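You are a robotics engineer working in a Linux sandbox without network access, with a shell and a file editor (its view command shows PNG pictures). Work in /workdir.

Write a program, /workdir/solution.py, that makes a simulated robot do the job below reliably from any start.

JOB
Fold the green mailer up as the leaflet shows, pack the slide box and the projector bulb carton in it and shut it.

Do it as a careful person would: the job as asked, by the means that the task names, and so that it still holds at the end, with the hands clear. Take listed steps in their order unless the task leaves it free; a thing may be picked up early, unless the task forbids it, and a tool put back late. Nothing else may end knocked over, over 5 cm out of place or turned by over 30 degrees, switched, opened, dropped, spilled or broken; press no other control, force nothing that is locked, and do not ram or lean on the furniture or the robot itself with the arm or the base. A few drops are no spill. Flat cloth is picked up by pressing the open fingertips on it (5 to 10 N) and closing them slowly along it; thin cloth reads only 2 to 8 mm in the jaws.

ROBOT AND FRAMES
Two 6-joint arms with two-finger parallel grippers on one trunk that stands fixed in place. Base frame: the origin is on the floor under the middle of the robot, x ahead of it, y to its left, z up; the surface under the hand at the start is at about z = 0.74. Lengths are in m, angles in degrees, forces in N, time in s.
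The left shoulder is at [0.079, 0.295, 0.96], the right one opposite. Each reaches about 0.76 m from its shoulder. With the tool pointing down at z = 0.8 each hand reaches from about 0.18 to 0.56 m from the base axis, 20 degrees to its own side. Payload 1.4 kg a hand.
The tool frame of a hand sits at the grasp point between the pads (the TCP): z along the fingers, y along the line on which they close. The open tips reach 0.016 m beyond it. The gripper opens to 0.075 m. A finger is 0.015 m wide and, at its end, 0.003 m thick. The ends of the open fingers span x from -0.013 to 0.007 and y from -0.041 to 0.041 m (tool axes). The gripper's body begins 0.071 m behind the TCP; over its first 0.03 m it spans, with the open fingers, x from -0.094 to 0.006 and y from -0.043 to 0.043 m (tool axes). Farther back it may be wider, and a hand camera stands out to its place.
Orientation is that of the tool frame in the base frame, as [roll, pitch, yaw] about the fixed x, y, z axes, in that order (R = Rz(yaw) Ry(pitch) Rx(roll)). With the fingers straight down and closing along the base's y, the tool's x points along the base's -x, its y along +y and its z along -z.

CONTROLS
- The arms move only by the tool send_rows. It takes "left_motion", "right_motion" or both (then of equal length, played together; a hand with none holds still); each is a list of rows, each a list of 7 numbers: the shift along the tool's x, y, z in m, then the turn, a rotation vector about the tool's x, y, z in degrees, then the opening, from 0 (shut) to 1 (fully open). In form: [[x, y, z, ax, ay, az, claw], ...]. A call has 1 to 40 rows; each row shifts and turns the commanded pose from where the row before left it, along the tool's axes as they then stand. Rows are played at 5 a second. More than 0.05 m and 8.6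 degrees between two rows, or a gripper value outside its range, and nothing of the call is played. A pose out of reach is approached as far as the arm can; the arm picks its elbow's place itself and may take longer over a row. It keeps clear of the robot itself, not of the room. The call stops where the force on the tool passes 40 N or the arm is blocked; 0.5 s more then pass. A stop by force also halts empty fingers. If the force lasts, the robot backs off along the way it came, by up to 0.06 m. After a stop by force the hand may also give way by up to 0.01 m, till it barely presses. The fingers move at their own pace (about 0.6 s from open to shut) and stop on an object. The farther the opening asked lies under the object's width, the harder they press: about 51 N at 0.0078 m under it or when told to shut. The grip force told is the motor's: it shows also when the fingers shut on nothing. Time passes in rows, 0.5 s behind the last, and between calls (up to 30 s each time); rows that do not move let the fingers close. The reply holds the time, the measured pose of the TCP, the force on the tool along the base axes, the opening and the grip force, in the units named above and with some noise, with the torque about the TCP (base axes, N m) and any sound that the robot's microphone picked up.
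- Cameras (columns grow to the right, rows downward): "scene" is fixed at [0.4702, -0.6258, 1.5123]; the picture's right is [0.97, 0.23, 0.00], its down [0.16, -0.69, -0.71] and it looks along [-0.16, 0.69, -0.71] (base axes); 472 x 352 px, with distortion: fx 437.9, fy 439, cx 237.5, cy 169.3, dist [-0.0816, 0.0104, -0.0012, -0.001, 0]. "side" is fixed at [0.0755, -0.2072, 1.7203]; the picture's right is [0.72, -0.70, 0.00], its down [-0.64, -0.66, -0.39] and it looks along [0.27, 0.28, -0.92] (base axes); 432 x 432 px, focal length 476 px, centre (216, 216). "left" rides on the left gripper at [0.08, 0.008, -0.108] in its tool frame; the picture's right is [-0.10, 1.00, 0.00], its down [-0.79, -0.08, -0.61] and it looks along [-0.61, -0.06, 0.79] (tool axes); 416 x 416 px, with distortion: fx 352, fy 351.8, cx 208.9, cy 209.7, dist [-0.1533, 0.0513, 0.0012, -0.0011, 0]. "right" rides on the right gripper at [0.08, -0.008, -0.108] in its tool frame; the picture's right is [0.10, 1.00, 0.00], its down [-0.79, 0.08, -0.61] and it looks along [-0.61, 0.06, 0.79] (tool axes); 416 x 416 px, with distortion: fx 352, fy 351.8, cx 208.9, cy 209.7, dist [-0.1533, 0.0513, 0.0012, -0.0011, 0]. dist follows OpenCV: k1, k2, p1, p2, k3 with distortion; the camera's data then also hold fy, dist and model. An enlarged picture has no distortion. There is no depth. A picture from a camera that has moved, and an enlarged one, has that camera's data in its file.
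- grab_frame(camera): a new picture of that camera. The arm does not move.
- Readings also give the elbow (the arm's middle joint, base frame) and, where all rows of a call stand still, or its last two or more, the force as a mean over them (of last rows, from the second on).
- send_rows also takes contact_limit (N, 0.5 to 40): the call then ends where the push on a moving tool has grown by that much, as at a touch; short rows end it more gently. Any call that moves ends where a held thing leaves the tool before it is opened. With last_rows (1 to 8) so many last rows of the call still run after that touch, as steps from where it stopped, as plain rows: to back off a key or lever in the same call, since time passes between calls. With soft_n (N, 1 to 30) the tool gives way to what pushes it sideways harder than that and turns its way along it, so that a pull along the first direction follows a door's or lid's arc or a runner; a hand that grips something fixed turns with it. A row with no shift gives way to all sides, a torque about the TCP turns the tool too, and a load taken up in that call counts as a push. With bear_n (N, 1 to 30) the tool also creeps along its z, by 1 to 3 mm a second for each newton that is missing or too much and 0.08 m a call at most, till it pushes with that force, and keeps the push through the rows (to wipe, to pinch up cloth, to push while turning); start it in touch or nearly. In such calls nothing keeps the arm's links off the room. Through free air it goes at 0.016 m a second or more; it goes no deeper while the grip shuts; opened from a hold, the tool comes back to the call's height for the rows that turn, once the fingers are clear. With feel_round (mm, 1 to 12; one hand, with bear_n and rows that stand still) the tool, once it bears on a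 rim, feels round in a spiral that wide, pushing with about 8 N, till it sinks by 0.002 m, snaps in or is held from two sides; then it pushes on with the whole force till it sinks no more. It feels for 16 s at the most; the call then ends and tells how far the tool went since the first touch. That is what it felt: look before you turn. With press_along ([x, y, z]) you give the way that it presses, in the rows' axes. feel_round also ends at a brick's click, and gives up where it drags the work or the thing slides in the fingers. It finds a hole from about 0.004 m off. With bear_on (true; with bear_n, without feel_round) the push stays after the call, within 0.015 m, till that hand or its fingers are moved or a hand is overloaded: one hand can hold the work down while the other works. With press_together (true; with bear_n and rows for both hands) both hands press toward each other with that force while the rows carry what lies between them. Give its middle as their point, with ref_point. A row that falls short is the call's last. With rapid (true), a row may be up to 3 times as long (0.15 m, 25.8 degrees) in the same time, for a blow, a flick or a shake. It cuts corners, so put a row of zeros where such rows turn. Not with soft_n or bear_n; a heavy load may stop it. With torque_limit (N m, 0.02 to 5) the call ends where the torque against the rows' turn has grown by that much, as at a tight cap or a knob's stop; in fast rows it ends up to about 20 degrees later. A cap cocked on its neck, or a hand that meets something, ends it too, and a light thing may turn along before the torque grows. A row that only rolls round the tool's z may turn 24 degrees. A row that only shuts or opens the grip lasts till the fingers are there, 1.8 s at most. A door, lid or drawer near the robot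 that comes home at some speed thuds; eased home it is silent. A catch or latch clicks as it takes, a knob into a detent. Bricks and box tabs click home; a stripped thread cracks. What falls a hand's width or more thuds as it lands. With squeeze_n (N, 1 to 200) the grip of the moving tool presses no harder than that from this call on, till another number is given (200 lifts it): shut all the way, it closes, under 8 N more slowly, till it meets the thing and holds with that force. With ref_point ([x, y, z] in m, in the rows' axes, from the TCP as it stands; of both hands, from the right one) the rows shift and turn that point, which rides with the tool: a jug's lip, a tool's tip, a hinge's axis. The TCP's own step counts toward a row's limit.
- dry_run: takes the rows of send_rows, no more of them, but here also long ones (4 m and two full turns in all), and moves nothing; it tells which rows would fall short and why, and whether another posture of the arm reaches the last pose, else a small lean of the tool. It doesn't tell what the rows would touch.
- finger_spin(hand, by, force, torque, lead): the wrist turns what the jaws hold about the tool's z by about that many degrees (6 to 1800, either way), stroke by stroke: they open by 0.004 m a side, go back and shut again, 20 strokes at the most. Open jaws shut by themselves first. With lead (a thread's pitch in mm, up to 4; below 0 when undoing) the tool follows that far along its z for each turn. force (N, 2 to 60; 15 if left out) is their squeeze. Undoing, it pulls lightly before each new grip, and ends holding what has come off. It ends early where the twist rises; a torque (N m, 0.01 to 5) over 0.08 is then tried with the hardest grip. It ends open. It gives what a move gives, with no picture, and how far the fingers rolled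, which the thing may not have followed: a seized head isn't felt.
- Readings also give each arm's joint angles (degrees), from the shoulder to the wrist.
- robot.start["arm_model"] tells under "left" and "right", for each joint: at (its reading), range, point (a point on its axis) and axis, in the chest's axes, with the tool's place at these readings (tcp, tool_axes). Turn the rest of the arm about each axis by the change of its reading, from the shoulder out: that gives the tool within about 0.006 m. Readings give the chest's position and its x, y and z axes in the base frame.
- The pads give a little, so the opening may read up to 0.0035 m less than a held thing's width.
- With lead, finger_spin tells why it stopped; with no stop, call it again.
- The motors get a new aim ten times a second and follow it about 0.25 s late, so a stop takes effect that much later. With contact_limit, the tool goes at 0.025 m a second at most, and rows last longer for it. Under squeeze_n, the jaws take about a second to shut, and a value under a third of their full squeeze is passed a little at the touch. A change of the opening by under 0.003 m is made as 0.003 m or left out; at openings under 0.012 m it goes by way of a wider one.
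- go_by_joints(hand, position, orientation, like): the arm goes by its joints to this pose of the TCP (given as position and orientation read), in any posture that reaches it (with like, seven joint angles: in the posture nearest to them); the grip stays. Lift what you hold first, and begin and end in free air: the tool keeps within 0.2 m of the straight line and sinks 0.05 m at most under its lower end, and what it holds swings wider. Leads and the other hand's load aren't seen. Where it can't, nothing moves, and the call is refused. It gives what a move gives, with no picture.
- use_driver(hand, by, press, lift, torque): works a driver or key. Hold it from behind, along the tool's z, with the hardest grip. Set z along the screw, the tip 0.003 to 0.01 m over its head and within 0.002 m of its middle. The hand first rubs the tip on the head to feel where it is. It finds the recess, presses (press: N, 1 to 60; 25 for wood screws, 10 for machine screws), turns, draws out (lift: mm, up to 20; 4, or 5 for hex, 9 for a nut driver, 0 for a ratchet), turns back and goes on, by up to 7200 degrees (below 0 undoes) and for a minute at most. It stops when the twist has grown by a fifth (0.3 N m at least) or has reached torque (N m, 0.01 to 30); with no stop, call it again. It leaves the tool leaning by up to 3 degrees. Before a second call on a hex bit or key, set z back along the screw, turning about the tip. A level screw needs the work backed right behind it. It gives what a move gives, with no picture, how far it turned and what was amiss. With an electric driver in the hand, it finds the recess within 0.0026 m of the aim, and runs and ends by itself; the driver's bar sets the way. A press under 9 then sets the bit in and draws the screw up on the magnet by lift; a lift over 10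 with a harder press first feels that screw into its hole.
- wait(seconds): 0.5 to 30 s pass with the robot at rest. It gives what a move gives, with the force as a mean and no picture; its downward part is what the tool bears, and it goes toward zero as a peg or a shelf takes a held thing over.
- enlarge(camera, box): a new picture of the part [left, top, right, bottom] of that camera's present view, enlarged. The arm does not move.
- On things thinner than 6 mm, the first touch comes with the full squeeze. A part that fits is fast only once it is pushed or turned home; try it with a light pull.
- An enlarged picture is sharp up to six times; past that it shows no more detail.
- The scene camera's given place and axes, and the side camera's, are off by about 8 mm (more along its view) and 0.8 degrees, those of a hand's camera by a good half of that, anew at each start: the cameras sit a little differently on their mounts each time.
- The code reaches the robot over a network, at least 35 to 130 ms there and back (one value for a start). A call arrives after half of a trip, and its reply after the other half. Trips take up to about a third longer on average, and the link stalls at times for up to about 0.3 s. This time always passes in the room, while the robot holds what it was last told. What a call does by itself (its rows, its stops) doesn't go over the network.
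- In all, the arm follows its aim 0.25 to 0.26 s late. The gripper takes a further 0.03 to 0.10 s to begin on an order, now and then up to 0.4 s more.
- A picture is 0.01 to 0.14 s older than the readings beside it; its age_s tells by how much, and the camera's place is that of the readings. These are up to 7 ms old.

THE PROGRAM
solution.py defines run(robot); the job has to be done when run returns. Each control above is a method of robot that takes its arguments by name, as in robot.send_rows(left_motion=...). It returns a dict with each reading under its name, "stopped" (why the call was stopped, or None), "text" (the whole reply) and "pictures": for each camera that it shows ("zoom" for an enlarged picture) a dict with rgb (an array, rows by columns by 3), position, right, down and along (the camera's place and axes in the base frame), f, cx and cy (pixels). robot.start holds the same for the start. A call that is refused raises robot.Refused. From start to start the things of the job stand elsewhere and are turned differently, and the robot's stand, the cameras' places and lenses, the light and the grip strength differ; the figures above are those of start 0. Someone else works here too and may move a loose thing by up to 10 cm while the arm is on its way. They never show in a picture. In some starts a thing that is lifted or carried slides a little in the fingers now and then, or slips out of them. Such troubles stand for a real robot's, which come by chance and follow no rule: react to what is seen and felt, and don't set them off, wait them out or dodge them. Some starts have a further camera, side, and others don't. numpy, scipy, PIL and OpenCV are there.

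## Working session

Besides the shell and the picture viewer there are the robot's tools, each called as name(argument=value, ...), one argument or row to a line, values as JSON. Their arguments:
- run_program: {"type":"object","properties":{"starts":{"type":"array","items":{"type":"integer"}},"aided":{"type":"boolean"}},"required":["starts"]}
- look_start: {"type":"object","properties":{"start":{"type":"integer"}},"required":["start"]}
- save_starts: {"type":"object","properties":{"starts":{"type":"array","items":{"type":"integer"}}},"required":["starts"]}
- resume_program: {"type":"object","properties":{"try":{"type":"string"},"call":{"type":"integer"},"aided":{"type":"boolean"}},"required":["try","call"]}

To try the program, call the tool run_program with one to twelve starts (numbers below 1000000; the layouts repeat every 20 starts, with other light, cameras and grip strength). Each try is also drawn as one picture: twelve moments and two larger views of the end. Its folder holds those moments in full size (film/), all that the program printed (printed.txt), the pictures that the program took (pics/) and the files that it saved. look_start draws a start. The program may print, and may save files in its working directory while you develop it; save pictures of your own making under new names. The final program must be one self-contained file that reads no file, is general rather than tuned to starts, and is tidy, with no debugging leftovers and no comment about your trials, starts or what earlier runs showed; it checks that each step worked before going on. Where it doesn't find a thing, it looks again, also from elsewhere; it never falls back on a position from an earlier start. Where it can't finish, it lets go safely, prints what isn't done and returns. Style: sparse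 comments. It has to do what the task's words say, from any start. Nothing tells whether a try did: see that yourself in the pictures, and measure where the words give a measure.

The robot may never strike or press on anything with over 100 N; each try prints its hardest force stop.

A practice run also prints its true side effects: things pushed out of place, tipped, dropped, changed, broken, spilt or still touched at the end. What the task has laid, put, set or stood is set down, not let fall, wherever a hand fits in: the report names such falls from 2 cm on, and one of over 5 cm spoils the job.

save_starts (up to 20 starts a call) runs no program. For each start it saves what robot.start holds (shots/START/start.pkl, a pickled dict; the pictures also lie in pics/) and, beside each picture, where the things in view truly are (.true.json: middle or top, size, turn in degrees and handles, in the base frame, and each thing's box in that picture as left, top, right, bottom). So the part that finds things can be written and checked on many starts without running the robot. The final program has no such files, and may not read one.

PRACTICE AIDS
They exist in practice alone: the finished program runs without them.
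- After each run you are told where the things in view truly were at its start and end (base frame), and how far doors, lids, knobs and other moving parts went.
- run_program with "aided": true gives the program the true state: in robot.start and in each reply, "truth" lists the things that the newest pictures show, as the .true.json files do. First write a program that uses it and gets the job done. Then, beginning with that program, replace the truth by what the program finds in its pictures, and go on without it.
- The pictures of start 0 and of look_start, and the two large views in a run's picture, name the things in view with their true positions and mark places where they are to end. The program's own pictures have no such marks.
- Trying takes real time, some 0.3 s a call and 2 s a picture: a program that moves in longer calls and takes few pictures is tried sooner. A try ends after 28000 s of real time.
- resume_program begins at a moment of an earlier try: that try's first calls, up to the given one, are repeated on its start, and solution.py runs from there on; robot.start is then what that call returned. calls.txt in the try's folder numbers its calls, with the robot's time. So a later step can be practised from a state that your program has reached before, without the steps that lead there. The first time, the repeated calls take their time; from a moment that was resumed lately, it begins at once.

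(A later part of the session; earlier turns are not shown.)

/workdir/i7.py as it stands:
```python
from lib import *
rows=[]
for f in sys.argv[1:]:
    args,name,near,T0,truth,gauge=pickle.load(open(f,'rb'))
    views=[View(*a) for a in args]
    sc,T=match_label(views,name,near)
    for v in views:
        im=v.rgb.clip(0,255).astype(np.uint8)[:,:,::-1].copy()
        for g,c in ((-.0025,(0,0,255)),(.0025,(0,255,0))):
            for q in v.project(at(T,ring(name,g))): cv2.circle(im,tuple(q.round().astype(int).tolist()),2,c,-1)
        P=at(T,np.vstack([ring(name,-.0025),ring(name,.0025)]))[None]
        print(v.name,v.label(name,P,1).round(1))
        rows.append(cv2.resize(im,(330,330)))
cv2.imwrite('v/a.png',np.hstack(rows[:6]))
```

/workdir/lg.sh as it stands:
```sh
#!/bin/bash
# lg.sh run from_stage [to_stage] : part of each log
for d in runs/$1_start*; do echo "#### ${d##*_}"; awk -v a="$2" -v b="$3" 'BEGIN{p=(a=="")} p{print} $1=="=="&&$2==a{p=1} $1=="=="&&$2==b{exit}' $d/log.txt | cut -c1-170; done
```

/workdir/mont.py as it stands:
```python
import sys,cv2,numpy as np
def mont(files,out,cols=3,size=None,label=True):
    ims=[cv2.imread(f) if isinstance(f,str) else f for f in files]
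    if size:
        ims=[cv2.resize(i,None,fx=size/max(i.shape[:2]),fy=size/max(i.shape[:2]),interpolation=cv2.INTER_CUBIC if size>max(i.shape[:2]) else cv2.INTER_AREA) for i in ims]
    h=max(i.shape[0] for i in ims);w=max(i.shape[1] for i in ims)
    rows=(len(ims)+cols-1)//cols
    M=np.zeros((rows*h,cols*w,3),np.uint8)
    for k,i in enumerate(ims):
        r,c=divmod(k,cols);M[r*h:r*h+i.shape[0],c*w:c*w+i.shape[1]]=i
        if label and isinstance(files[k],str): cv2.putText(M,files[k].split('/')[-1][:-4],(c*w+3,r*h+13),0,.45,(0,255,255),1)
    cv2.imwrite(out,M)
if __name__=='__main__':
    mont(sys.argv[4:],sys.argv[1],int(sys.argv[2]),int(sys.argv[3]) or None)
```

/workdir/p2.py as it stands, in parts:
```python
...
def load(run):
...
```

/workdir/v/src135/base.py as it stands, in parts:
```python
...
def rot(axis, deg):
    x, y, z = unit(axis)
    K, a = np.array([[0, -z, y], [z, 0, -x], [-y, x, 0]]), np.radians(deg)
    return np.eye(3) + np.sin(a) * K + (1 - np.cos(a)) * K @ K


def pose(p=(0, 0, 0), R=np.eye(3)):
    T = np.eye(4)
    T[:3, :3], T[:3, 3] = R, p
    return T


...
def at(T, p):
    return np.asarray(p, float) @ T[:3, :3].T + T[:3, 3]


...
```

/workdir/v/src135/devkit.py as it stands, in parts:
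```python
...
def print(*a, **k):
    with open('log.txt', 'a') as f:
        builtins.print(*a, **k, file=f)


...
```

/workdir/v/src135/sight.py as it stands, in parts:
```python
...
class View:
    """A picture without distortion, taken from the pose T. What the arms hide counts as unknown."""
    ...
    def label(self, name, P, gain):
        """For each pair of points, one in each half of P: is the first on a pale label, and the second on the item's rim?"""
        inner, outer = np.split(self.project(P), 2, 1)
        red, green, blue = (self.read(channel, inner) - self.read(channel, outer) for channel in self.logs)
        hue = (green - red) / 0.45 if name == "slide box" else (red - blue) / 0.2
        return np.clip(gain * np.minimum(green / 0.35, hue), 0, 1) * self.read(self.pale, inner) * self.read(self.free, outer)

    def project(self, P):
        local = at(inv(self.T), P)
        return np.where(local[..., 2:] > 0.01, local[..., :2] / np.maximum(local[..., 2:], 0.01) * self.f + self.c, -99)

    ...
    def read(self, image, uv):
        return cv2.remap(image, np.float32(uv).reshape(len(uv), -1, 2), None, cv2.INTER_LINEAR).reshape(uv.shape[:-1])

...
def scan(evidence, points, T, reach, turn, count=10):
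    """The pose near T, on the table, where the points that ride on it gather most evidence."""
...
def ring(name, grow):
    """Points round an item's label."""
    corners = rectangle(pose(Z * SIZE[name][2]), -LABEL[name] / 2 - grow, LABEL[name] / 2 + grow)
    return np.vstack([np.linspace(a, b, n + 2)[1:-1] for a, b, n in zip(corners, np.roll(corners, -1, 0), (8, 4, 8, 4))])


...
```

View /workdir/v/a.png

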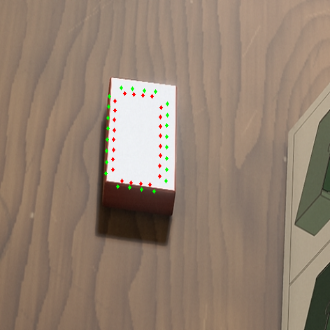

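```bash
cd /workdir && cat src/eyes.py src/room.py src/tools.py && for n in 073 074 080 089 103 110 118; do echo $n; python3 i7.py runs/140_start75/item_${n}_sl.pkl | cut -c1-150; done; ls runs/140_start75/pics | tail -80 | tr '\n' ' '
```

```text
RIGID = np.full(6 + len(CREASES), 1e-6)


class Eyes:
    """The cameras, and where they truly are."""

    def __init__(self, robot, arms):
        self.robot, self.arms, self.lens = robot, arms, robot.start["pictures"]
        self.fixed = [name for name in self.lens if name not in SIDES]
        self.slip = {name: np.eye(4) for name in self.lens}
        self.mount = {s: inv(arms[s].read) @ camera_pose(self.lens[s]) for s in SIDES}

    def place(self, name, told, q):
        if name in SIDES:
            a = self.arms[name]
            told = a.stand @ a.kin.chain(q + a.offset)[0] @ self.mount[name]
        return told @ self.slip[name]

    def view(self, name, cam):
        told = camera_pose(cam)
        q = self.arms[name].bent(self.arms[name].kin.solve(told @ inv(self.mount[name]))[0]) if name in SIDES else None
        view = View(name, cam, self.place(name, told, q), [part for s in SIDES for part in arm_parts(self.arms[s])])
        view.q = q
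        return view

    def grab(self, name):
        return self.view(name, self.arms.listen(self.robot.grab_frame(camera=name))["pictures"][name])

    def sees(self, name, points):
        """The share of these points that a picture would show."""
        T = self.arms[name].read @ self.mount[name] if name in SIDES else camera_pose(self.lens[name])
        view = self.view(name, dict(self.lens[name], position=T[:3, 3], right=T[:3, 0], down=T[:3, 1], along=T[:3, 2]))
        return view.read(view.free, view.project(points[None])).mean()

    def look(self, points, least=0.2, margin=12):
        """Pictures of these points from all cameras that show enough of them."""
        return [self.grab(name) if name in SIDES else self.zoom(name, points, margin) for name in self.lens if self.sees(name, points) > least]

    def zoom(self, name, points, margin=12):
        """A picture from a fixed camera, enlarged round these points."""
        whole = self.view(name, self.lens[name])
        uv, size = whole.project(points), whole.free.shape[::-1]
        low, high = np.clip(uv.min(0) - margin, 0, size), np.clip(uv.max(0) + margin, 0, size)
        if (high - low).min() < 24:
            return self.grab(name)
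        reply = self.robot.enlarge(camera=name, box=[int(x) for x in (*low, *high)])
        return self.view(name, self.arms.listen(reply)["pictures"]["zoom"])

    def align(self, view, frame, reach):
        """Moves a view till it shows the flat blank at that frame. Tells whether it is found."""
        flat = dict.fromkeys(CREASES, 0.0)
        view.T = frame @ inv(scan(greenness([view]), faces(flat, 0.016), frame, reach, 200 * reach, 8)) @ view.T
        fit([view], frame, flat, RIGID, (0.02, 3), (0.03, 0.02, 0.012))
        *_, information, share = fit([view], frame, flat, RIGID, (0.02, 3))
        view.blur, view.frame = np.linalg.inv(information[-6:, -6:]), frame
        return share > 0.55

    def calibrate(self, views, frame):
        """Finds the joints' offsets, the cameras' slips and the blank's frame that agree best with these aligned views.
        Returns the frame and each view's misfit, in standard deviations."""
        camera = np.array([0.006, 0.006, 0.012, 0.6, 0.6, 0.6])
        sigma = np.r_[0.1, 0.1, 20, np.tile([2.5] * 6 + [0.003, 0.003, 0.003, 0.5, 1, 0.1], 2), np.ravel([camera * (0.6 if n in SIDES else 1) for n in self.lens])]

        def adopt(x):
            for a, (offset, stand) in zip(map(self.arms.__getitem__, SIDES), x[3:27].reshape(2, 2, 6)):
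                a.offset, a.stand = offset, pose(a.kin.point[0]) @ nudge(stand) @ pose(-a.kin.point[0])
            self.slip = dict(zip(self.lens, map(nudge, x[27:].reshape(-1, 6))))
            return level(frame, [x[0], x[1], 0], x[2])

        def weight(v):
            blur = v.blur + np.diag(np.repeat((2e-4, 0.03), 3) ** 2)
            if v.name in SIDES:
                J = np.array([misfit(*(self.place(v.name, None, v.q + d) for d in (0, step))) for step in np.diag(np.repeat((0.08, 0.12), 3))])
                blur += J.T @ J
            return np.linalg.inv(np.linalg.cholesky(blur))

        def residuals(x):
            F = adopt(x * sigma)
            return np.r_[np.ravel([w @ misfit(F @ inv(v.frame) @ v.T, self.place(v.name, v.told, v.q)) for v, w in zip(views, weights)]), x]

        weights = [weight(v) for v in views]
        x = least_squares(residuals, np.zeros(len(sigma)), method="lm", ftol=1e-3).x
        best = least_squares(residuals, x, loss="soft_l1", f_scale=2, ftol=1e-3)
        return adopt(best.x * sigma), np.sqrt((best.fun[:6 * len(views)].reshape(-1, 6) ** 2).mean(1))


TABLE = 0.74
SIZE = {"slide box": mm(100, 54, 19), "bulb carton": mm(85, 40, 19)}
LABEL = {"slide box": mm(87, 41), "bulb carton": mm(76, 31)}
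LENGTH = 0.2746
PARK = {"left": pose([0.47, 0.3, TABLE]), "right": pose([0.455, -0.272, TABLE])}


def station(x):
    return pose([x, 0, TABLE + HALF])


def rectangle(T, low, high):
    return at(T, [(low[0], low[1], 0), (high[0], low[1], 0), (high[0], high[1], 0), (low[0], high[1], 0)])


def footprint(name, T, fingers=0.0):
    half = SIZE[name] / 2 + fingers * Y
    return rectangle(T, -half, half)


def sweep(A, B):
    """The ground that the flat mailer covers on its way from A to B."""
    return [at(blend(A, B, s), np.pad(p[3], ((0, 0), (0, 1)))) for s in np.linspace(0, 1, 12) for p in PANELS.values()]


ELBOW_ROOM = [rectangle(station(0), mm(150, -232), mm(575, 245)), rectangle(station(0), mm(270, -340), mm(392, 340))]
TABLE_HALVES = [np.mgrid[0.25:0.7:5j, -0.05:0.5:5j, TABLE:TABLE:1j].reshape(3, -1).T * (1, s, 1) for s in (1, -1)]


class Ground:
    """How far places on the table are from a set of outlines."""

    CELL, CORNER = 0.004, np.array([0, -0.7])

    def __init__(self, outlines):
        free = np.ones((350, 250), np.uint8)
        for outline in outlines:
            cv2.fillPoly(free, [self.cells(outline)], 0)
        self.room = self.CELL * cv2.distanceTransform(free, cv2.DIST_L2, 5)

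    def cells(self, points):
        return np.clip((points[:, :2] - self.CORNER) / self.CELL + 0.5, 0, (249, 349)).astype(np.int32)

    def around(self, outline):
        edge = np.linspace(outline, np.roll(outline, 1, 0), 12).reshape(-1, 3)
        return self.room[tuple(self.cells(edge).T[::-1])].min()


def grasps(steep=False):
    """Tool poses in an item's frame, the best first. The last ones take a far item by its near end."""
    leans = [(pitch, 0, 0) for pitch in ((0, 12) if steep else (12, 0, 25, -15, 35, -30))]
    leans += [] if steep else [(pitch, roll, 0) for pitch in (12, 30, -30) for roll in (10, -10)] + [(pitch, roll, 22) for pitch in (35, 44) for roll in (0, 10, -10)]
    return [pose(R=rot(Z, yaw)) @ placed((-end, 0, 9 + abs(pitch) / 10), rot(Y, -pitch) @ rot(X, roll) @ lean(0)) for pitch, roll, end in leans for yaw in (0, 180)]


def spots(side):
    """Places to put an item down on that side, the best first."""
    best = PARK[side]
    grid = [pose([x, y, TABLE], rot(Z, yaw)) for x in np.arange(0.325, 0.5, 0.015) for y in np.arange(-0.28, 0.3, 0.0125) for yaw in (0, 90)
            if (x < 0.48 or yaw) and y * best[1, 3] > 0]
    return [best] + sorted(grid, key=lambda T: np.linalg.norm(T[:3, 3] - best[:3, 3]))




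MIRROR = np.diag([1.0, -1, 1, 1])


def other(side):
    return SIDES[1 - SIDES.index(side)]


def lean(out, near=0.0, closing=Y):
    """A left hand's orientation: from upright its wrist leans to the left by out and toward the robot by near."""
    return axes(-(rot(X, -out) @ rot(Y, -near) @ Z), closing)


def placed(p, R, tip=TIP):
    """The tool pose that has its point tip at p, which is in mm."""
    return pose(mm(*p) - R @ tip, R)


def sided(side, T):
    return T if side == "left" else MIRROR @ T @ MIRROR


def aimed(tilt, bearing=0.0, roll=0.0):
    """A left hand's orientation: the wrist is tilted from upright toward the left, and from there by bearing toward the robot.
    With no roll the fingers close in the plane of the tilt; a roll of 90 has the camera under the hand."""
    return rot(Z, bearing) @ rot(X, -tilt) @ rot(Z, -roll) @ np.diag([-1.0, 1, -1])
073
scene [[1.  1.  1.  1.  1.  1.  1.  1.  1.  1.  0.9 0.8 0.  0.  0.  0.  0.  0.  0.  0.  0.  0.  0.  0. ]]
074
scene [[1.  1.  1.  1.  1.  1.  1.  1.  1.  1.  1.  0.8 0.  0.  0.  0.  0.  0.  0.  0.  0.  0.  0.  0. ]]
080
scene [[1.  1.  1.  1.  1.  1.  1.  1.  1.  1.  1.  0.8 0.  0.  0.  0.  0.  0.  0.  0.  0.  0.  0.  0. ]]
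089
scene [[1.  1.  1.  1.  1.  1.  1.  1.  1.  1.  0.9 0.8 0.  0.  0.  0.  0.  0.  0.  0.  0.  0.  0.  0. ]]
103
scene [[1. 1. 1. 1. 1. 1. 1. 1. 0. 0. 0. 0. 0. 0. 0. 0. 0. 0. 0. 0. 0. 0. 0. 0.]]
left [[0.  0.  0.  0.  0.  0.  0.  0.  1.  1.  1.  1.  0.  0.1 0.  0.1 0.1 0.  0.  0.  0.  0.  0.  0. ]]
110
scene [[1.  1.  1.  0.9 0.9 1.  0.9 0.9 0.  0.  0.  0.  0.  0.  0.  0.  0.  0.  0.  0.  0.  0.  0.  0. ]]
left [[0.  0.  0.  0.  0.  0.  0.  0.  1.  1.  1.  1.  0.3 0.3 0.2 0.3 0.2 0.  0.  0.  0.  0.  0.  0. ]]
118
scene [[1.  1.  1.  1.  1.  1.  1.  1.  1.  1.  1.  0.8 0.  0.  0.  0.  0.  0.  0.  0.  0.  0.  0.  0. ]]
089_zoom.json 089_zoom.png 090_right.json 090_right.png 091_left.json 091_left.png 092_zoom.json 092_zoom.png 093_zoom.json 093_zoom.png 094_left.json 094_left.png 095_right.json 095_right.png 101_zoom.json 101_zoom.png 102_left.json 102_left.png 103_zoom.json 103_zoom.png 104_zoom.json 104_zoom.png 105_zoom.json 105_zoom.png 106_zoom.json 106_zoom.png 107_right.json 107_right.png 108_right.json 108_right.png 109_right.json 109_right.png 110_right.json 110_right.png 115_zoom.json 115_zoom.png 116_left.json 116_left.png 117_zoom.json 117_zoom.png 118_left.json 118_left.png 119_zoom.json 119_zoom.png 121_zoom.json 121_zoom.png 122_zoom.json 122_zoom.png 123_right.json 123_right.png 124_left.json 124_left.png 125_zoom.json 125_zoom.png 126_left.json 126_left.png 127_right.json 127_right.png 132_zoom.json 132_zoom.png 133_right.json 133_right.png 134_left.json 134_left.png 135_zoom.json 135_zoom.png 136_zoom.json 136_zoom.png 137_zoom.json 137_zoom.png 138_zoom.json 138_zoom.png 139_right.json 139_right.png 140_zoom.json 140_zoom.png 141_right.json 141_right.png 142_zoom.json 142_zoom.png 
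```

```bash
cd /workdir && python3 - <<'E'
from lib import *
import glob
ims=[]
for n in ('103','110'):
    args,name,near,T0,truth,gauge=pickle.load(open(f'runs/140_start75/item_{n}_sl.pkl','rb'))
    for a in args:
        v=View(*a)
        im=v.rgb.clip(0,255).astype(np.uint8)[:,:,::-1].copy()
        im[v.free<0.5]//=2
        for g,c in ((-.0025,(0,0,255)),(.0025,(0,255,0))):
            for q in v.project(at(T0,ring(name,g))): cv2.circle(im,tuple(q.round().astype(int).tolist()),1,c,-1)
        ims.append(cv2.resize(im,(416,416)))
cv2.imwrite('v/a.png',np.vstack([np.hstack(ims[:2]),np.hstack(ims[2:4])]))
E
```

```text
(no output)
```

View /workdir/v/a.png

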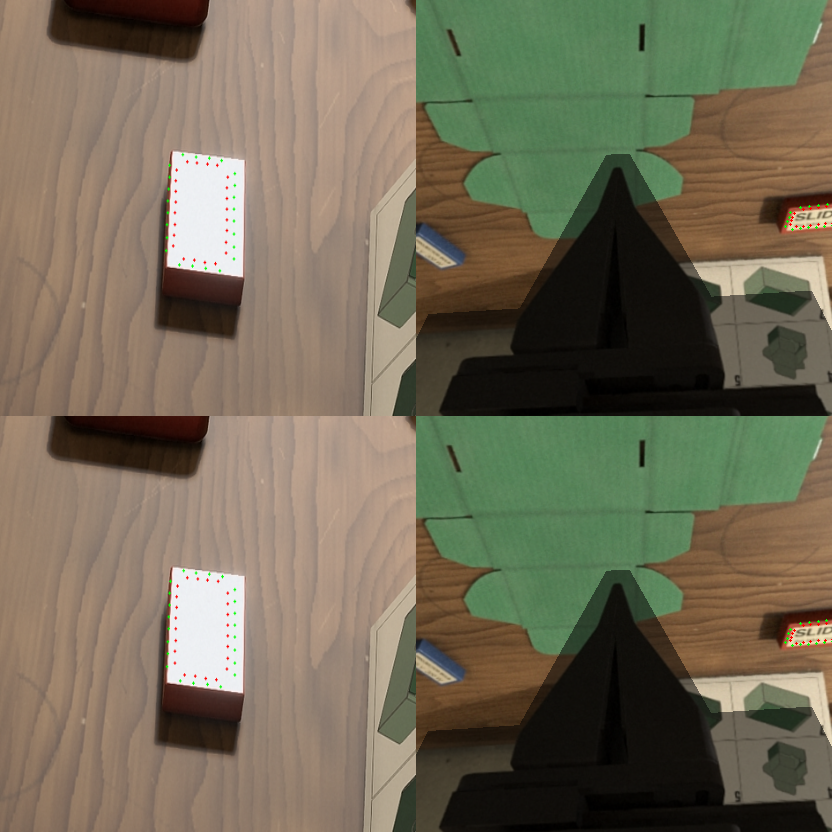

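```bash
cd /workdir && ./lg.sh 140 lid_flaps close | grep -v "^end\|^==" | cut -c1-130 | awk '/####/{print;next} /shut|lay_lid|STOP|laid|engaged/{print}' | sed 's/the commanded pose i//' | head -150
```

```text
#### start61
engaged l [37 4 148] e [-1 1 -3] g39.6 
 @519 lay_lid [366 3] 0   li=11 tu=116 Rto=86/83 Rin=93/96
 @523 lay_lid [366 1] 0   li=30 tu=115 Rin=93?
 @527 lay_lid [365 3] 0   li=54 tu=117
laid l [-27 4 88] e [-5 2 -10] g32.8 
 @531 lay_lid [365 10] 1   li=75 tu=100/110
 @535 shut [359 11] 1   li=89 tu=100/92 Rin=93/96
 @543 shut [359 13] 1   li=88?
#### start63
engaged l [36 4 148] e [-0 1 -2] g39.6 
 @516 lay_lid [369 3] 1   li=11 tu=115 Rto=86/92
 @521 lay_lid [369 3] 1   li=27 tu=115
 @525 lay_lid [369 4] 1   li=47 tu=119/115
laid l [-27 4 88] e [-6 3 -10] g34.3 
 @529 lay_lid [370 11] 1   li=73 tu=106/109
 @533 shut [365 14] 2 E[-0 4 0]  li=82 tu=106/95 Rin=93/87
 @542 shut [364 12] 2   li=90? tu=90?
#### start64
engaged l [36 4 148] e [-2 3 -3] g40.6 
 @511 lay_lid [370 7] 1   li=10 tu=115
 @514 lay_lid [368 6] 2   li=27 tu=114
 @517 lay_lid [368 9] 3   li=49 tu=118/114
laid l [-27 4 88] e [-6 5 -10] g33.3 
 @520 lay_lid [368 14] 3   li=74 tu=106
 @523 shut [357 15] 4   li=85 tu=106/95
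 @530 shut [350 15] 6   li=90? tu=90?
#### start66
engaged l [37 4 148] e [-0 -0 -4] g41.9 
 @567 lay_lid [373 6] -1   li=9 tu=115
 @572 lay_lid [372 6] -1   li=26 tu=115
 @577 lay_lid [372 6] -1   li=48 tu=111/114
STOP in row 5 (left hand): the held thing left the tool;  move<lay_lid<shut<insist l [-17 1 111] F[0 -1 3] q[4
 @583 lay_lid [375 11] -1   li=55 tu=113
laid l [-25 4 88] e [-8 9 -11] g30.6 
 @588 lay_lid [379 25] -1   li=78 tu=94/104
 @592 shut [374 34] -2 E[-1 4 0]  li=89 tu=94/89
 @602 shut [373 31] -1   li=91?
#### start68
engaged l [36 4 148] e [-1 2 -4] g39.4 
 @539 lay_lid [369 -1] -0   li=10 tu=115 Rto=86/94
 @543 lay_lid [368 -0] 0   li=28 tu=115
 @547 lay_lid [367 -0] 0   li=50 tu=119/115
laid l [-27 4 88] e [-5 4 -10] g34.2 
 @552 lay_lid [367 4] -0   li=76 tu=106
 @556 shut [362 8] -0   li=87 tu=106/93 Rin=93/86
 @565 shut [361 9] -1   li=90? tu=90?
#### start69
engaged l [28 4 145] e [3 3 -3] g40.5 
 @537 lay_lid [366 3] 0   li=13 tu=115
 @542 lay_lid [365 5] 0   li=28 tu=115
 @547 lay_lid [364 4] 0   li=47 tu=118/115
STOP in row 3 (left hand): the held thing left the tool;  move<lay_lid<shut<insist l [-18 1 108] F[-1 1 1] q[4
laid l [-27 4 88] e [-7 9 -9] g33.5 
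 @553 lay_lid [367 15] 0   li=73 tu=97/103
 @557 shut [359 21] 2   li=87 tu=97/94
 @567 shut [358 20] 2   li=90? tu=90? Rin=93/96
#### start71
engaged l [36 4 148] e [-3 2 -4] g40.7 
 @543 lay_lid [365 -2] -0   li=10 tu=115 Rto=86/82
 @547 lay_lid [366 -2] 0   li=29 tu=115
 @551 lay_lid [367 1] 1   li=46 tu=117
laid l [-27 4 88] e [-8 6 -10] g34.8 
 @555 lay_lid [366 4] 0   li=73 tu=106/110
STOP in row 5 (left hand): the held thing left the tool;  move<shut<insist<close l [-40 10 78] F[-1 1 2] q[50 
 @559 shut [361 8] 0   li=84 tu=106/95 Rin=93/97
 @568 shut [360 9] -0   li=89? tu=90?
#### start72
engaged l [36 4 148] e [1 2 -4] g40.9 
 @469 lay_lid [371 5] 1   li=12 tu=116
 @473 lay_lid [370 6] 1   ba=90 li=32 tu=115
 @477 lay_lid [370 8] 0   li=52 tu=124/114
laid l [-27 4 88] e [-4 4 -10] g34.5 
 @481 lay_lid [371 13] 0   li=75 tu=106/111
 @485 shut [368 20] -1   li=89 tu=106/91
 @493 shut [368 19] -0   li=90?
#### start73
engaged l [36 4 148] e [-2 -0 -4] g39.4 
 @519 lay_lid [368 2] 1   li=12 tu=115
 @524 lay_lid [367 1] 1   li=33/29 tu=115
 @529 lay_lid [366 2] 2   li=51 tu=118/115
laid l [-27 4 88] e [-6 4 -11] g34.2 
 @534 lay_lid [367 9] 1   li=76 tu=106/109
 @538 shut [360 13] 2   li=89 tu=106/92
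 @547 shut [359 13] 2   li=90?
#### start74
engaged l [35 4 148] e [-3 2 -6] g40.9 
STOP in row 5 (left hand): the held thing left the tool;  move<lay_lid<shut<insist l [23 4 145] F[1 -0 5] q[31
 @518 lay_lid [362 0] 0   li=6 tu=114 Rto=86/82
 @522 lay_lid [361 0] 1   li=27 tu=116
 @526 lay_lid [360 -0] 1   li=49 tu=118/115
laid l [-27 4 88] e [-2 6 -10] g33.8 
 @530 lay_lid [364 8] 0   li=75 tu=106/109
 @534 shut [359 13] -1   li=90 tu=106/91 Rin=93/97
 @544 shut [360 13] -1   li=91?
#### start75
#### start78
engaged l [37 4 148] e [0 1 -4] g39.3 
 @469 lay_lid [370 2] -0   li=9 tu=116 Rin=93/96
 @472 lay_lid [369 2] 1   li=27 tu=115 Rin=93?
 @475 lay_lid [369 3] 1   li=47 tu=118/115
laid l [-27 4 88] e [-6 3 -11] g34.0 
 @479 lay_lid [371 11] 0   li=77 tu=101/107
 @483 shut [361 12] 1   li=89 tu=101/93 Rin=93/96
 @490 shut [356 13] 2   li=90? tu=90?
```

```bash
cd /workdir && cat src/arms.py
```

```text
STIFF = np.array([80.0, 80, 80, 10, 10, 10])
FLEX = np.array([0, 0.01, 0.16, 0.33, 0, 0])
SLACK = np.array([0.13, 0.36, 0.16, 0.2, 0.23, 0.17])
FULL = 0.075
TIP = mm(0, 0, 16)


class Trouble(Exception):
    pass


class Arm:
    """One arm: turns true poses into commands, and readings into true poses."""

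    def __init__(self, side, start):
        self.side = side
        self.kin = Kin(start["arm_model"][side], np.array(start["chest position"]))
        self.offset, self.stand = np.zeros(6), np.eye(4)
        self.update(start)
        self.gap, self.cmd, self.adrift = self.opening, self.read, False
        self.taken = None  # where the item in the hand came from
        self.resync()
        self.trail = [self.aim]

    def resync(self):
        self.push, self.way = np.zeros((2, 6))
        self.aim = self.true()
        self.aim_q = self.solve(self.aim)[0]

    def update(self, reply):
        s = self.side
        self.read = pose(reply[s + "_position"], Rot.from_euler("xyz", reply[s + "_orientation"], degrees=True).as_matrix())
        self.q = self.kin.solve(self.read)[0]
        self.force = np.array(reply.get(s + "_mean force", reply[s + "_contact_force"]))
        self.opening = reply[s + "_finger_gap"]

    def torques(self, q, push):
        """Joint torques from the arm's weight, and from a push: a force and a torque at the TCP."""
        F, p, a = self.kin.chain(q)
        centres = np.array([p[0], (p[1] + p[2]) / 2, (p[2] + p[3]) / 2, p[4], p[5], at(F, [-0.04, 0, -0.08])])
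        weights = 9.81 * np.array([0, 1.2, 1.0, 0.5, 0.4, 0.7])
        moment = np.cumsum((weights[:, None] * centres)[::-1], 0)[::-1] - np.cumsum(weights[::-1])[::-1, None] * p
        return (a * np.cross(moment, -Z)).sum(1), np.cross(a, F[:3, 3] - p) @ push[:3] + a @ push[3:]

    def bent(self, q):
        return q + FLEX * np.subtract(*self.torques(q, self.push))

    def true_q(self):
        return self.bent(self.q) + self.offset

    def true(self):
        return self.stand @ self.kin.chain(self.true_q())[0]

    def solve(self, T):
        return self.kin.solve(inv(self.stand) @ T)

    def raised(self, T, height):
        """T lifted to that height, or as near it as the arm reaches: a list of one pose or none."""
        lifts = np.arange(height - T[2, 3], 0, -0.02)
        return [P for P in (pose(Z * lift) @ T for lift in lifts) if self.solve(P)[1] > 4][:1]

    def long_roll(self, T):
        """The wrist's roll on the way to T, where it is so long that the shortest turn might go the wrong way round."""
        roll = (self.solve(T)[0] - self.aim_q)[5] * (self.kin.axis[5] @ self.kin.tool[:3, 2])
        return roll if abs(roll) > 130 else 0.0

    def order(self, T, gap, push, tip):
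        """The command that takes the tool to the true pose T, where it pushes with that force. At the end of its reach it leans about its tip."""
        for leaned in range(16):
            q, spare = self.solve(T)
            way = np.clip(self.way + (q - self.aim_q) / 0.08, -1, 1)
            weight, load = self.torques(q, push)
            motors = q - self.offset - FLEX * (weight - load) + np.degrees(load / STIFF) + SLACK * way
            motors[5] += np.clip(np.clip(motors[5], self.kin.lo[5] + 2, self.kin.hi[5] - 2) - motors[5], -6, 6)
            cmd = self.kin.chain(motors)[0]
            if spare > -3 and self.kin.solve(cmd)[1] > 1.5:
                break
            T = about(at(T, tip), np.cross(T[:3, 2], (at(T, -10 * TIP) - self.kin.point[0]) * [1, 1, 0]), 1) @ T
        else:
            raise Trouble(f"the {self.side} hand cannot reach {T[:3, 3].round(3)}")
        log_lean(leaned)
        self.trail = self.trail + [T] if push.any() else [T]
        self.aim, self.aim_q, self.way, self.gap, self.push = T, q, way, gap, push
        return cmd, gap

    def relative(self, orders):
        rows = []
        for cmd, gap in orders:
            D, self.cmd = inv(self.cmd) @ cmd, cmd
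            rows.append([*map(float, D[:3, 3]), *map(float, turn_of(D[:3, :3])), float(np.clip(gap / FULL, 0, 1))])
        return rows


class Goal:
    """A tool pose, an opening and a push; what is None stays. The tool's point tip goes there in a line, and bears the push."""

    def __init__(self, T=None, gap=None, push=None, tip=TIP, twist=0.0):
        self.T, self.gap, self.push, self.tip, self.twist = T, gap, push, tip, twist


class Arms:
    def __init__(self, robot):
        self.robot, self.now, self.clicks = robot, robot.start, 0
        self.arm = {s: Arm(s, robot.start) for s in SIDES}

    def __getitem__(self, side):
        return self.arm[side]

    def listen(self, reply):
        self.clicks += "click" in reply["text"]
        return reply

    def take(self, reply):
        self.now = self.listen(reply)
        for a in self.arm.values():
            a.update(reply)

    def wait(self, seconds):
        self.take(self.robot.wait(seconds=seconds))

    def go(self, paths, step=0.03, turn=7.5, rest=0, **options):
        """Moves the hands through their lists of goals, in step with each other."""
        paths = {s: p if isinstance(p, list) else [p] for s, p in paths.items()}
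        plans = {s: copy(self[s]) for s in paths}
        rows = {s: [] for s in paths}
        for k in range(max(map(len, paths.values()))):
            legs, n = {}, 1
            for s, path in paths.items():
                a, g = plans[s], path[k] if k < len(path) else Goal()
                T = a.aim if g.T is None else g.T
                A, B, roll = a.aim @ pose(g.tip), T @ pose(g.tip), a.long_roll(T)
                push = a.push if g.push is None else np.r_[g.push, np.cross(B[:3, :3] @ g.tip, g.push) + g.twist * Z]
                legs[s] = (A, B, roll, g.tip, np.r_[a.gap, a.push], np.r_[a.gap if g.gap is None else g.gap, push])
                n = max(n, np.linalg.norm(B[:3, 3] - A[:3, 3]) / step, np.linalg.norm(push - a.push) / 5,
                        50 * np.linalg.norm(turn_of(A[:3, :3].T @ blend(A, B, 0.02, roll)[:3, :3])) / turn)
            for f in np.linspace(0, 1, int(np.ceil(n - 1e-6)) + 1)[1:]:
                for s, (A, B, roll, tip, old, new) in legs.items():
                    mix = old + f * (new - old)
                    rows[s].append(plans[s].order(blend(A, B, f, roll) @ pose(-tip), mix[0], mix[1:], tip))
        for s in paths:
            vars(self[s]).update(vars(plans[s]))
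        self.play({s: r + r[-1:] * rest for s, r in rows.items()}, **options)
        for a in map(self.arm.get, paths):
            if a.adrift and not a.push.any() and at(a.aim, TIP)[2] > 0.785:
                self.wait(0.5)
                log('drift')
                a.cmd, a.adrift = a.kin.chain(a.q + SLACK * a.way)[0], False

    def play(self, orders, **options):
        """Sends the commands. A call that ends because a row falls a little short, because card slips from the fingers or at a single jolt, goes on."""
        jolts = 0
        while all(orders.values()):
            passed = {s: [self[s].cmd] + [cmd for cmd, _ in o] for s, o in orders.items()}
            rows = {s + "_motion": self[s].relative(o[:40]) for s, o in orders.items()}
            long = any(np.linalg.norm(r[:3]) > 0.049 or np.linalg.norm(r[3:6]) > 8.5 for rs in rows.values() for r in rs)
            self.take(self.robot.send_rows(**rows, **options, **({"rapid": True} if long else {})))
            stopped, done, fatal = self.now["stopped"], 40, False
            shorts = re.findall(r"(left|right) hand out of reach.*?row (\d+).*?short by ([\d.]+) m and ([\d.]+)", self.now["text"])
            if stopped:
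                log_stop(stopped, orders)
                row, slipped = re.search(r"row (\d+)", stopped), "held thing" in stopped
                done, jolts = int(row[1]) if row else 40, jolts + (0.4 if slipped else 1)
                if slipped:
                    fatal = any(self[s].taken is not None for s in orders)
                    for s in orders:
                        self[s].taken = None
                else:
                    fatal = any(np.linalg.norm(self[s].push[:3]) > 19 for s in orders)
                    done = np.argmin(sum(np.linalg.norm([T[:3, 3] - self[s].read[:3, 3] for T in passed[s][:done]], axis=1) for s in orders))
                fatal |= jolts > 1
                orders = self.resumed({s: o[min(done, len(o) - 1):] for s, o in orders.items()})
            else:
                if shorts:
                    log(f'SHORT {shorts} ' + re.search(r"out of reach(.{0,70})", self.now["text"])[1])
                    done, fatal = int(shorts[0][1]), any(float(m) > 0.02 or float(deg) > 12 for *_, m, deg in shorts)
                    for s in orders:
                        self[s].cmd = passed[s][done]
                for s, _, m, deg in shorts:
                    step = np.linalg.norm(misfit(*passed[s][done - 1:done + 1]).reshape(2, 3), axis=1) @ (500, 1)
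                    back = min(1, (500 * float(m) + float(deg)) / (step + 1e-6))
                    self[s].cmd, self[s].adrift = blend(self[s].cmd, passed[s][done - 1], back), True
                orders = {s: o[done:] for s, o in orders.items()}
            if fatal:
                for s in orders:
                    self[s].resync()
                raise Trouble(f"a move ended early ({stopped or 'out of reach'})")

    def resumed(self, left_over):
        """A stop tells both hands to stay where they are. These orders ease them back into what they were doing."""
        orders, count = {}, max(map(len, left_over.values()))
        for s, a in self.arm.items():
            rest = left_over.get(s, [(a.cmd, a.gap)] * count)
            orders[s] = [(blend(a.read, rest[0][0], f), rest[0][1]) for f in (0.35, 0.7)] + rest
            a.cmd, a.adrift = a.read, True
        return orders
```

```bash
cd /workdir && grep -n "def log_item" -A22 src/devkit.py; cat lib.py; ls runs/*/item_*.pkl | wc -l; python3 - <<'E'
from lib import *
args,name,near,T0,truth,gauge=pickle.load(open('runs/140_start75/item_062_sl.pkl','rb'))
v=View(*args[0]); print(truth); print(v.rgb[v.rgb.shape[0]//2-30, ::8].astype(int)[10:30])
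E
```

```text
101:def log_item(views, name, near, T, score):
102-    G = true_item(name)
103-    e = None if G is None or T is None else misfit(gauge() @ G, T)
104-    print(f' @{RB.n} item', name[:5], f'{score:.2f}', None if T is None else f3(T[:3, 3]), '' if e is None else f3([*e[:3] * 1000, (e[5] + 90) % 180 - 90], 1))
105-    pickle.dump(([v.args for v in views], name, near, T, RB.truth, gauge()), open(f'item_{RB.n:03d}_{name[:2]}.pkl', 'wb'))
106-
107-
108-def log_survey(views, chi):
109-    F = true_frame()
110-    if F is not None:
111-        JOB.gauge = JOB.frame @ inv(F)
112-    print('survey', [sum(v.name == s for v in views) for s in SIDES], len(views), f'chi {np.median(chi):.2f} {chi.max():.2f}', '' if F is None else f3(misfit(F, JOB.frame)[[0, 1, 5]] * (1000, 1000, 1), 1),
113-          *[f3(JOB.arms[s].offset, 1) for s in SIDES])
114-
115-
116-def peek(p=(0, 0, 40), h=.2):
117-    for n in JOB.eyes.fixed:
118-        JOB.eyes.zoom(n, at(JOB.frame, mm(*p) + h * np.array(box((-1, 1), (-1, 1), (0,)))))
119-
120-
121-def save(name):
122-    arms = JOB.arms
123-    arms.wait(0.5)
import sys,pickle,glob,json,os,time
for f in ('base','model','arms','tools','room','sight','eyes'): exec(open(f'/workdir/src/{f}.py').read())
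from mont import mont
np.set_printoptions(precision=2,suppress=True,linewidth=200)
def overlay(v,frame,angle,reach=.003):
    im=np.clip(v.rgb*(0.55+.45*v.free[...,None]),0,255).astype(np.uint8)[:,:,::-1].copy(); im=cv2.resize(im,None,fx=2,fy=2)
    poses=stacked(frame,angle)
    for T,(n,p) in zip(poses,PANELS.items()):
        o=np.pad(p[3],((0,0),(0,1))); o[:,2]=HALF*np.sign((v.T[:3,3]-T[:3,3])@T[:3,2])
        for a,b in zip(o,np.roll(o,-1,0)):
            uv=v.project(at(T,np.linspace(a,b,max(2,int(np.linalg.norm(b-a)/.004)))))
            for q in uv: cv2.circle(im,tuple(np.clip(2*q+.5,-50,2000).round().astype(int).tolist()),1,(0,0,255),-1)
    return im
def truth_of(s):
    T={}
    for f in glob.glob(f'/workdir/shots/{s}/pics/*.true.json'):
        t=json.load(open(f)); t=t if isinstance(t,list) else t['things']; T.update({x['name']:x for x in t})
    return T
def frame_of(T):
    m=T['green mailer']; return pose([*m['centre'][:2],.7415],rot(Z,(m['yaw']+180)%180-90))
FLAT=dict.fromkeys(CREASES,0.)
def err(D): return np.r_[D[:3,3]*1000,turn_of(D[:3,:3])]
947
{'green mailer': {'name': 'green mailer', 'centre': [0.316, 0.019, 0.741], 'size': [0.166, 0.103, 0.003], 'yaw': -95.0, 'tilt': 0, 'foot_top_z': [0.74, 0.743]}, 'slide box': {'name': 'slide box', 'centre': [0.566, 0.312, 0.749], 'size': [0.1, 0.054, 0.019], 'yaw': 92.0, 'tilt': 0, 'foot_top_z': [0.74, 0.759]}, 'green mailer inside': {'name': 'green mailer inside', 'top': [0.32, 0.019, 0.743], 'size': [0.122, 0.076], 'yaw': -95.0}, 'projector bulb carton': {'name': 'projector bulb carton', 'centre': [0.577, -0.217, 0.749], 'size': [0.085, 0.04, 0.019], 'yaw': 15.0, 'tilt': 0, 'foot_top_z': [0.74, 0.759]}, 'knurled panel nut': {'name': 'knurled panel nut', 'centre': [0.31, -0.459, 0.755], 'size': [0.024, 0.024,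 0.015], 'yaw': -90.0, 'tilt': 0, 'foot_top_z': [0.748, 0.763]}, 'cartridge fuse': {'name': 'cartridge fuse', 'centre': [0.419, -0.43, 0.761], 'size': [0.051, 0.014, 0.014], 'yaw': -90.0, 'tilt': 8, 'foot_top_z': [0.753, 0.769]}, 'fuse parts board': {'name': 'fuse parts board', 'centre': [0.4, -0.43, 0.752], 'size': [0.116, 0.25, 0.024], 'yaw': -90.0, 'tilt': 0, 'foot_top_z': [0.74, 0.764]}, 'main plug': {'name': 'main plug', 'centre': [0.49, -0.43, 0.772], 'size': [0.043, 0.043, 0.044], 'yaw': -90.0, 'tilt': 0, 'foot_top_z': [0.75, 0.794]}, 'worn impeller': {'name': 'worn impeller', 'centre': [0.32, 0.61, 0.753], 'size': [0.076, 0.076, 0.026], 'yaw': -90.0, 'tilt': 0, 'foot_top_z': [0.74, 0.766]}, 'green mailer left inner wall': {'name': 'green mailer left inner wall', 'centre': [0.332, 0.205, 0.741], 'handles': [[0.334, 0.23, 0.741]], 'moves': 'turns', 'axis': [1.0, -0.08, 0.0], 'pivot': [0.329, 0.174, 0.741], 'now': -0.0, 'shut_open': [90.0, 0.0]}, 'panel cover': {'name': 'panel cover', 'centre': [0.308, -0.68, 0.751], 'size': [0.304, 0.132, 0.023], 'yaw': -90.0, 'tilt': 0, 'foot_top_z': [0.74, 0.763]}, 'green mailer left wall top': {'name': 'green mailer left wall top', 'centre': [0.329, 0.171, 0.741], 'moves': 'turns', 'axis': [1.0, -0.08, 0.0], 'pivot': [0.329, 0.167, 0.741], 'now': -0.0, 'shut_open': [90.0, 0.0]}, 'scrap tray': {'name': 'scrap tray', 'centre': [0.5, 0.565, 0.754], 'size': [0.125, 0.115, 0.028], 'yaw': -90.0, 'tilt': 0, 'foot_top_z': [0.74, 0.768]}, 'green mailer right inner wall': {'name': 'green mailer right inner wall', 'centre': [0.3, -0.167, 0.741], 'handles': [[0.298, -0.191, 0.741]], 'moves': 'turns', 'axis': [-1.0, 0.08, 0.0], 'pivot': [0.303, -0.135, 0.741], 'now': -0.0, 'shut_open': [90.0, 0.0]}}
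[[148 124 105]
 [137 116 103]
 [151 128 110]
 [152 129 110]
 [144 121 106]
 [132 114 102]
 [148 128 110]
 [142 124 109]
 [ 86  74  67]
 [110  63  45]
 [238 242 244]
 [238 239 242]
 [239 241 244]
 [238 241 243]
 [238 241 243]
 [238 239 242]
 [236 238 241]
 [236 239 242]
 [237 240 244]
 [239 241 244]]
```

```bash
cd /workdir && cat > i8.py <<'E'
from lib import *
def true_pose(truth,name,gauge):
    t=truth.get('projector bulb carton' if name=='bulb carton' else name)
    if t is None: return None
    return gauge@pose([*t['centre'][:2],t['centre'][2]-.0095],rot(Z,t['yaw']))
out=[]
for f in sorted(glob.glob('runs/1[234]*/item_*.pkl')):
    try: args,name,near,T0,truth,gauge=pickle.load(open(f,'rb'))
    except Exception as e: continue
    G=true_pose(truth,name,gauge)
    if G is None or np.linalg.norm((G-near)[:3,3])>.03: continue
    views=[View(*a) for a in args]
    pts=np.vstack([ring(name,-.0025),ring(name,.0025)])
    for k,v in enumerate(views):
        T=scan(lambda P:v.label(name,P,.5).sum(1),pts,pose([*G[:2,3],near[2,3]],G[:3,:3]),.003,3,4)
        P=at(T,pts)[None]; n=v.read(v.free,v.project(P)).sum()/2
        s=v.label(name,P,1).sum()/max(n,1)
        rim=np.median(np.exp(v.read(v.logs[1],v.project(P)[:,24:])))-6; lab=np.median(np.exp(v.read(v.logs[1],v.project(P)[:,:24])))-6
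        out.append((f,k,v.name,name,n,s,rim,lab,T))
pickle.dump(out,open('v/i8.pkl','wb'))
for nm in ('scene','side','left','right'):
    s=np.array([o[5] for o in out if o[2]==nm and o[4]>16]); print(nm,len(s),np.percentile(s,[0,2,5,10,25,50]))
low=sorted([o for o in out if o[4]>16 and o[5]<.7],key=lambda o:o[5])
for o in low[:50]: print(o[0][5:],o[2],o[3][:5],'n %.0f s %.2f rim %.0f lab %.0f'%o[4:8])
E
time python3 i8.py
```

```text
scene 431 [0.13 0.21 0.31 0.42 0.91 1.  ]
side 311 [0.02 0.61 0.95 0.97 1.   1.  ]
left 267 [0.46 0.6  0.73 0.87 0.96 1.  ]
right 267 [0.21 0.25 0.64 0.82 0.98 1.  ]
135_start28/item_485_sl.pkl side slide n 24 s 0.02 rim 133 lab 134
135_start28/item_481_sl.pkl side slide n 24 s 0.02 rim 133 lab 133
127_start16/item_122_sl.pkl scene slide n 22 s 0.13 rim 247 lab 250
120_start4/item_083_sl.pkl scene slide n 24 s 0.16 rim 221 lab 255
131_start4/item_109_sl.pkl scene slide n 24 s 0.16 rim 222 lab 254
140_start64/item_096_sl.pkl scene slide n 24 s 0.19 rim 254 lab 254
140_start64/item_064_sl.pkl scene slide n 24 s 0.19 rim 253 lab 255
140_start64/item_087_sl.pkl scene slide n 24 s 0.19 rim 253 lab 254
140_start64/item_128_sl.pkl scene slide n 21 s 0.19 rim 234 lab 254
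140_start64/item_074_sl.pkl scene slide n 24 s 0.19 rim 253 lab 255
132_start27/item_067_sl.pkl scene slide n 24 s 0.20 rim 251 lab 254
124_start19/item_554_bu.pkl side bulb  n 23 s 0.20 rim 74 lab 96
125_start6/item_073_bu.pkl right bulb  n 24 s 0.21 rim 178 lab 235
121_start10/item_082_sl.pkl scene slide n 24 s 0.22 rim 237 lab 254
122_start6/item_073_bu.pkl right bulb  n 24 s 0.23 rim 181 lab 239
120_start6/item_073_bu.pkl right bulb  n 24 s 0.23 rim 179 lab 236
124_start6/item_073_bu.pkl right bulb  n 24 s 0.23 rim 182 lab 239
121_start6/item_073_bu.pkl right bulb  n 24 s 0.24 rim 184 lab 241
131_start6/item_073_bu.pkl right bulb  n 24 s 0.24 rim 165 lab 222
135_start41/item_088_sl.pkl scene slide n 20 s 0.25 rim 124 lab 254
140_start73/item_425_sl.pkl scene slide n 24 s 0.26 rim 53 lab 69
120_start10/item_083_sl.pkl scene slide n 23 s 0.26 rim 190 lab 254
132_start10/item_083_sl.pkl scene slide n 24 s 0.26 rim 234 lab 253
127_start6/item_073_bu.pkl right bulb  n 24 s 0.26 rim 182 lab 238
126_start6/item_073_bu.pkl right bulb  n 24 s 0.27 rim 182 lab 238
132_start16/item_110_sl.pkl scene slide n 24 s 0.27 rim 227 lab 250
126_start16/item_110_sl.pkl scene slide n 24 s 0.28 rim 222 lab 251
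131_start16/item_110_sl.pkl scene slide n 24 s 0.28 rim 220 lab 250
125_start16/item_110_sl.pkl scene slide n 24 s 0.28 rim 221 lab 251
120_start8/item_115_sl.pkl scene slide n 23 s 0.29 rim 248 lab 254
132_start23/item_451_sl.pkl scene slide n 22 s 0.30 rim 101 lab 104
125_start16/item_067_sl.pkl scene slide n 24 s 0.30 rim 244 lab 250
132_start27/item_101_sl.pkl scene slide n 21 s 0.31 rim 225 lab 254
131_start16/item_067_sl.pkl scene slide n 24 s 0.31 rim 243 lab 250
132_start16/item_067_sl.pkl scene slide n 24 s 0.31 rim 243 lab 250
127_start16/item_067_sl.pkl scene slide n 24 s 0.31 rim 242 lab 250
126_start16/item_067_sl.pkl scene slide n 24 s 0.31 rim 242 lab 250
122_start2/item_500_sl.pkl scene slide n 24 s 0.31 rim 72 lab 96
132_start10/item_413_sl.pkl scene slide n 19 s 0.32 rim 224 lab 254
135_start26/item_072_bu.pkl right bulb  n 23 s 0.32 rim 178 lab 228
131_start11/item_467_sl.pkl scene slide n 24 s 0.33 rim 67 lab 82
140_start71/item_084_sl.pkl scene slide n 24 s 0.33 rim 208 lab 250
126_start11/item_482_sl.pkl scene slide n 24 s 0.38 rim 66 lab 80
140_start75/item_073_sl.pkl scene slide n 24 s 0.38 rim 200 lab 240
140_start75/item_103_sl.pkl scene slide n 24 s 0.38 rim 199 lab 239
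140_start75/item_080_sl.pkl scene slide n 24 s 0.38 rim 199 lab 240
140_start75/item_110_sl.pkl scene slide n 24 s 0.38 rim 200 lab 240
126_start16/item_102_sl.pkl scene slide n 22 s 0.38 rim 210 lab 250
131_start16/item_102_sl.pkl scene slide n 22 s 0.39 rim 220 lab 250
125_start16/item_102_sl.pkl scene slide n 22 s 0.39 rim 211 lab 250
real	0m16.746s
user	0m15.464s
sys	0m1.851s
```

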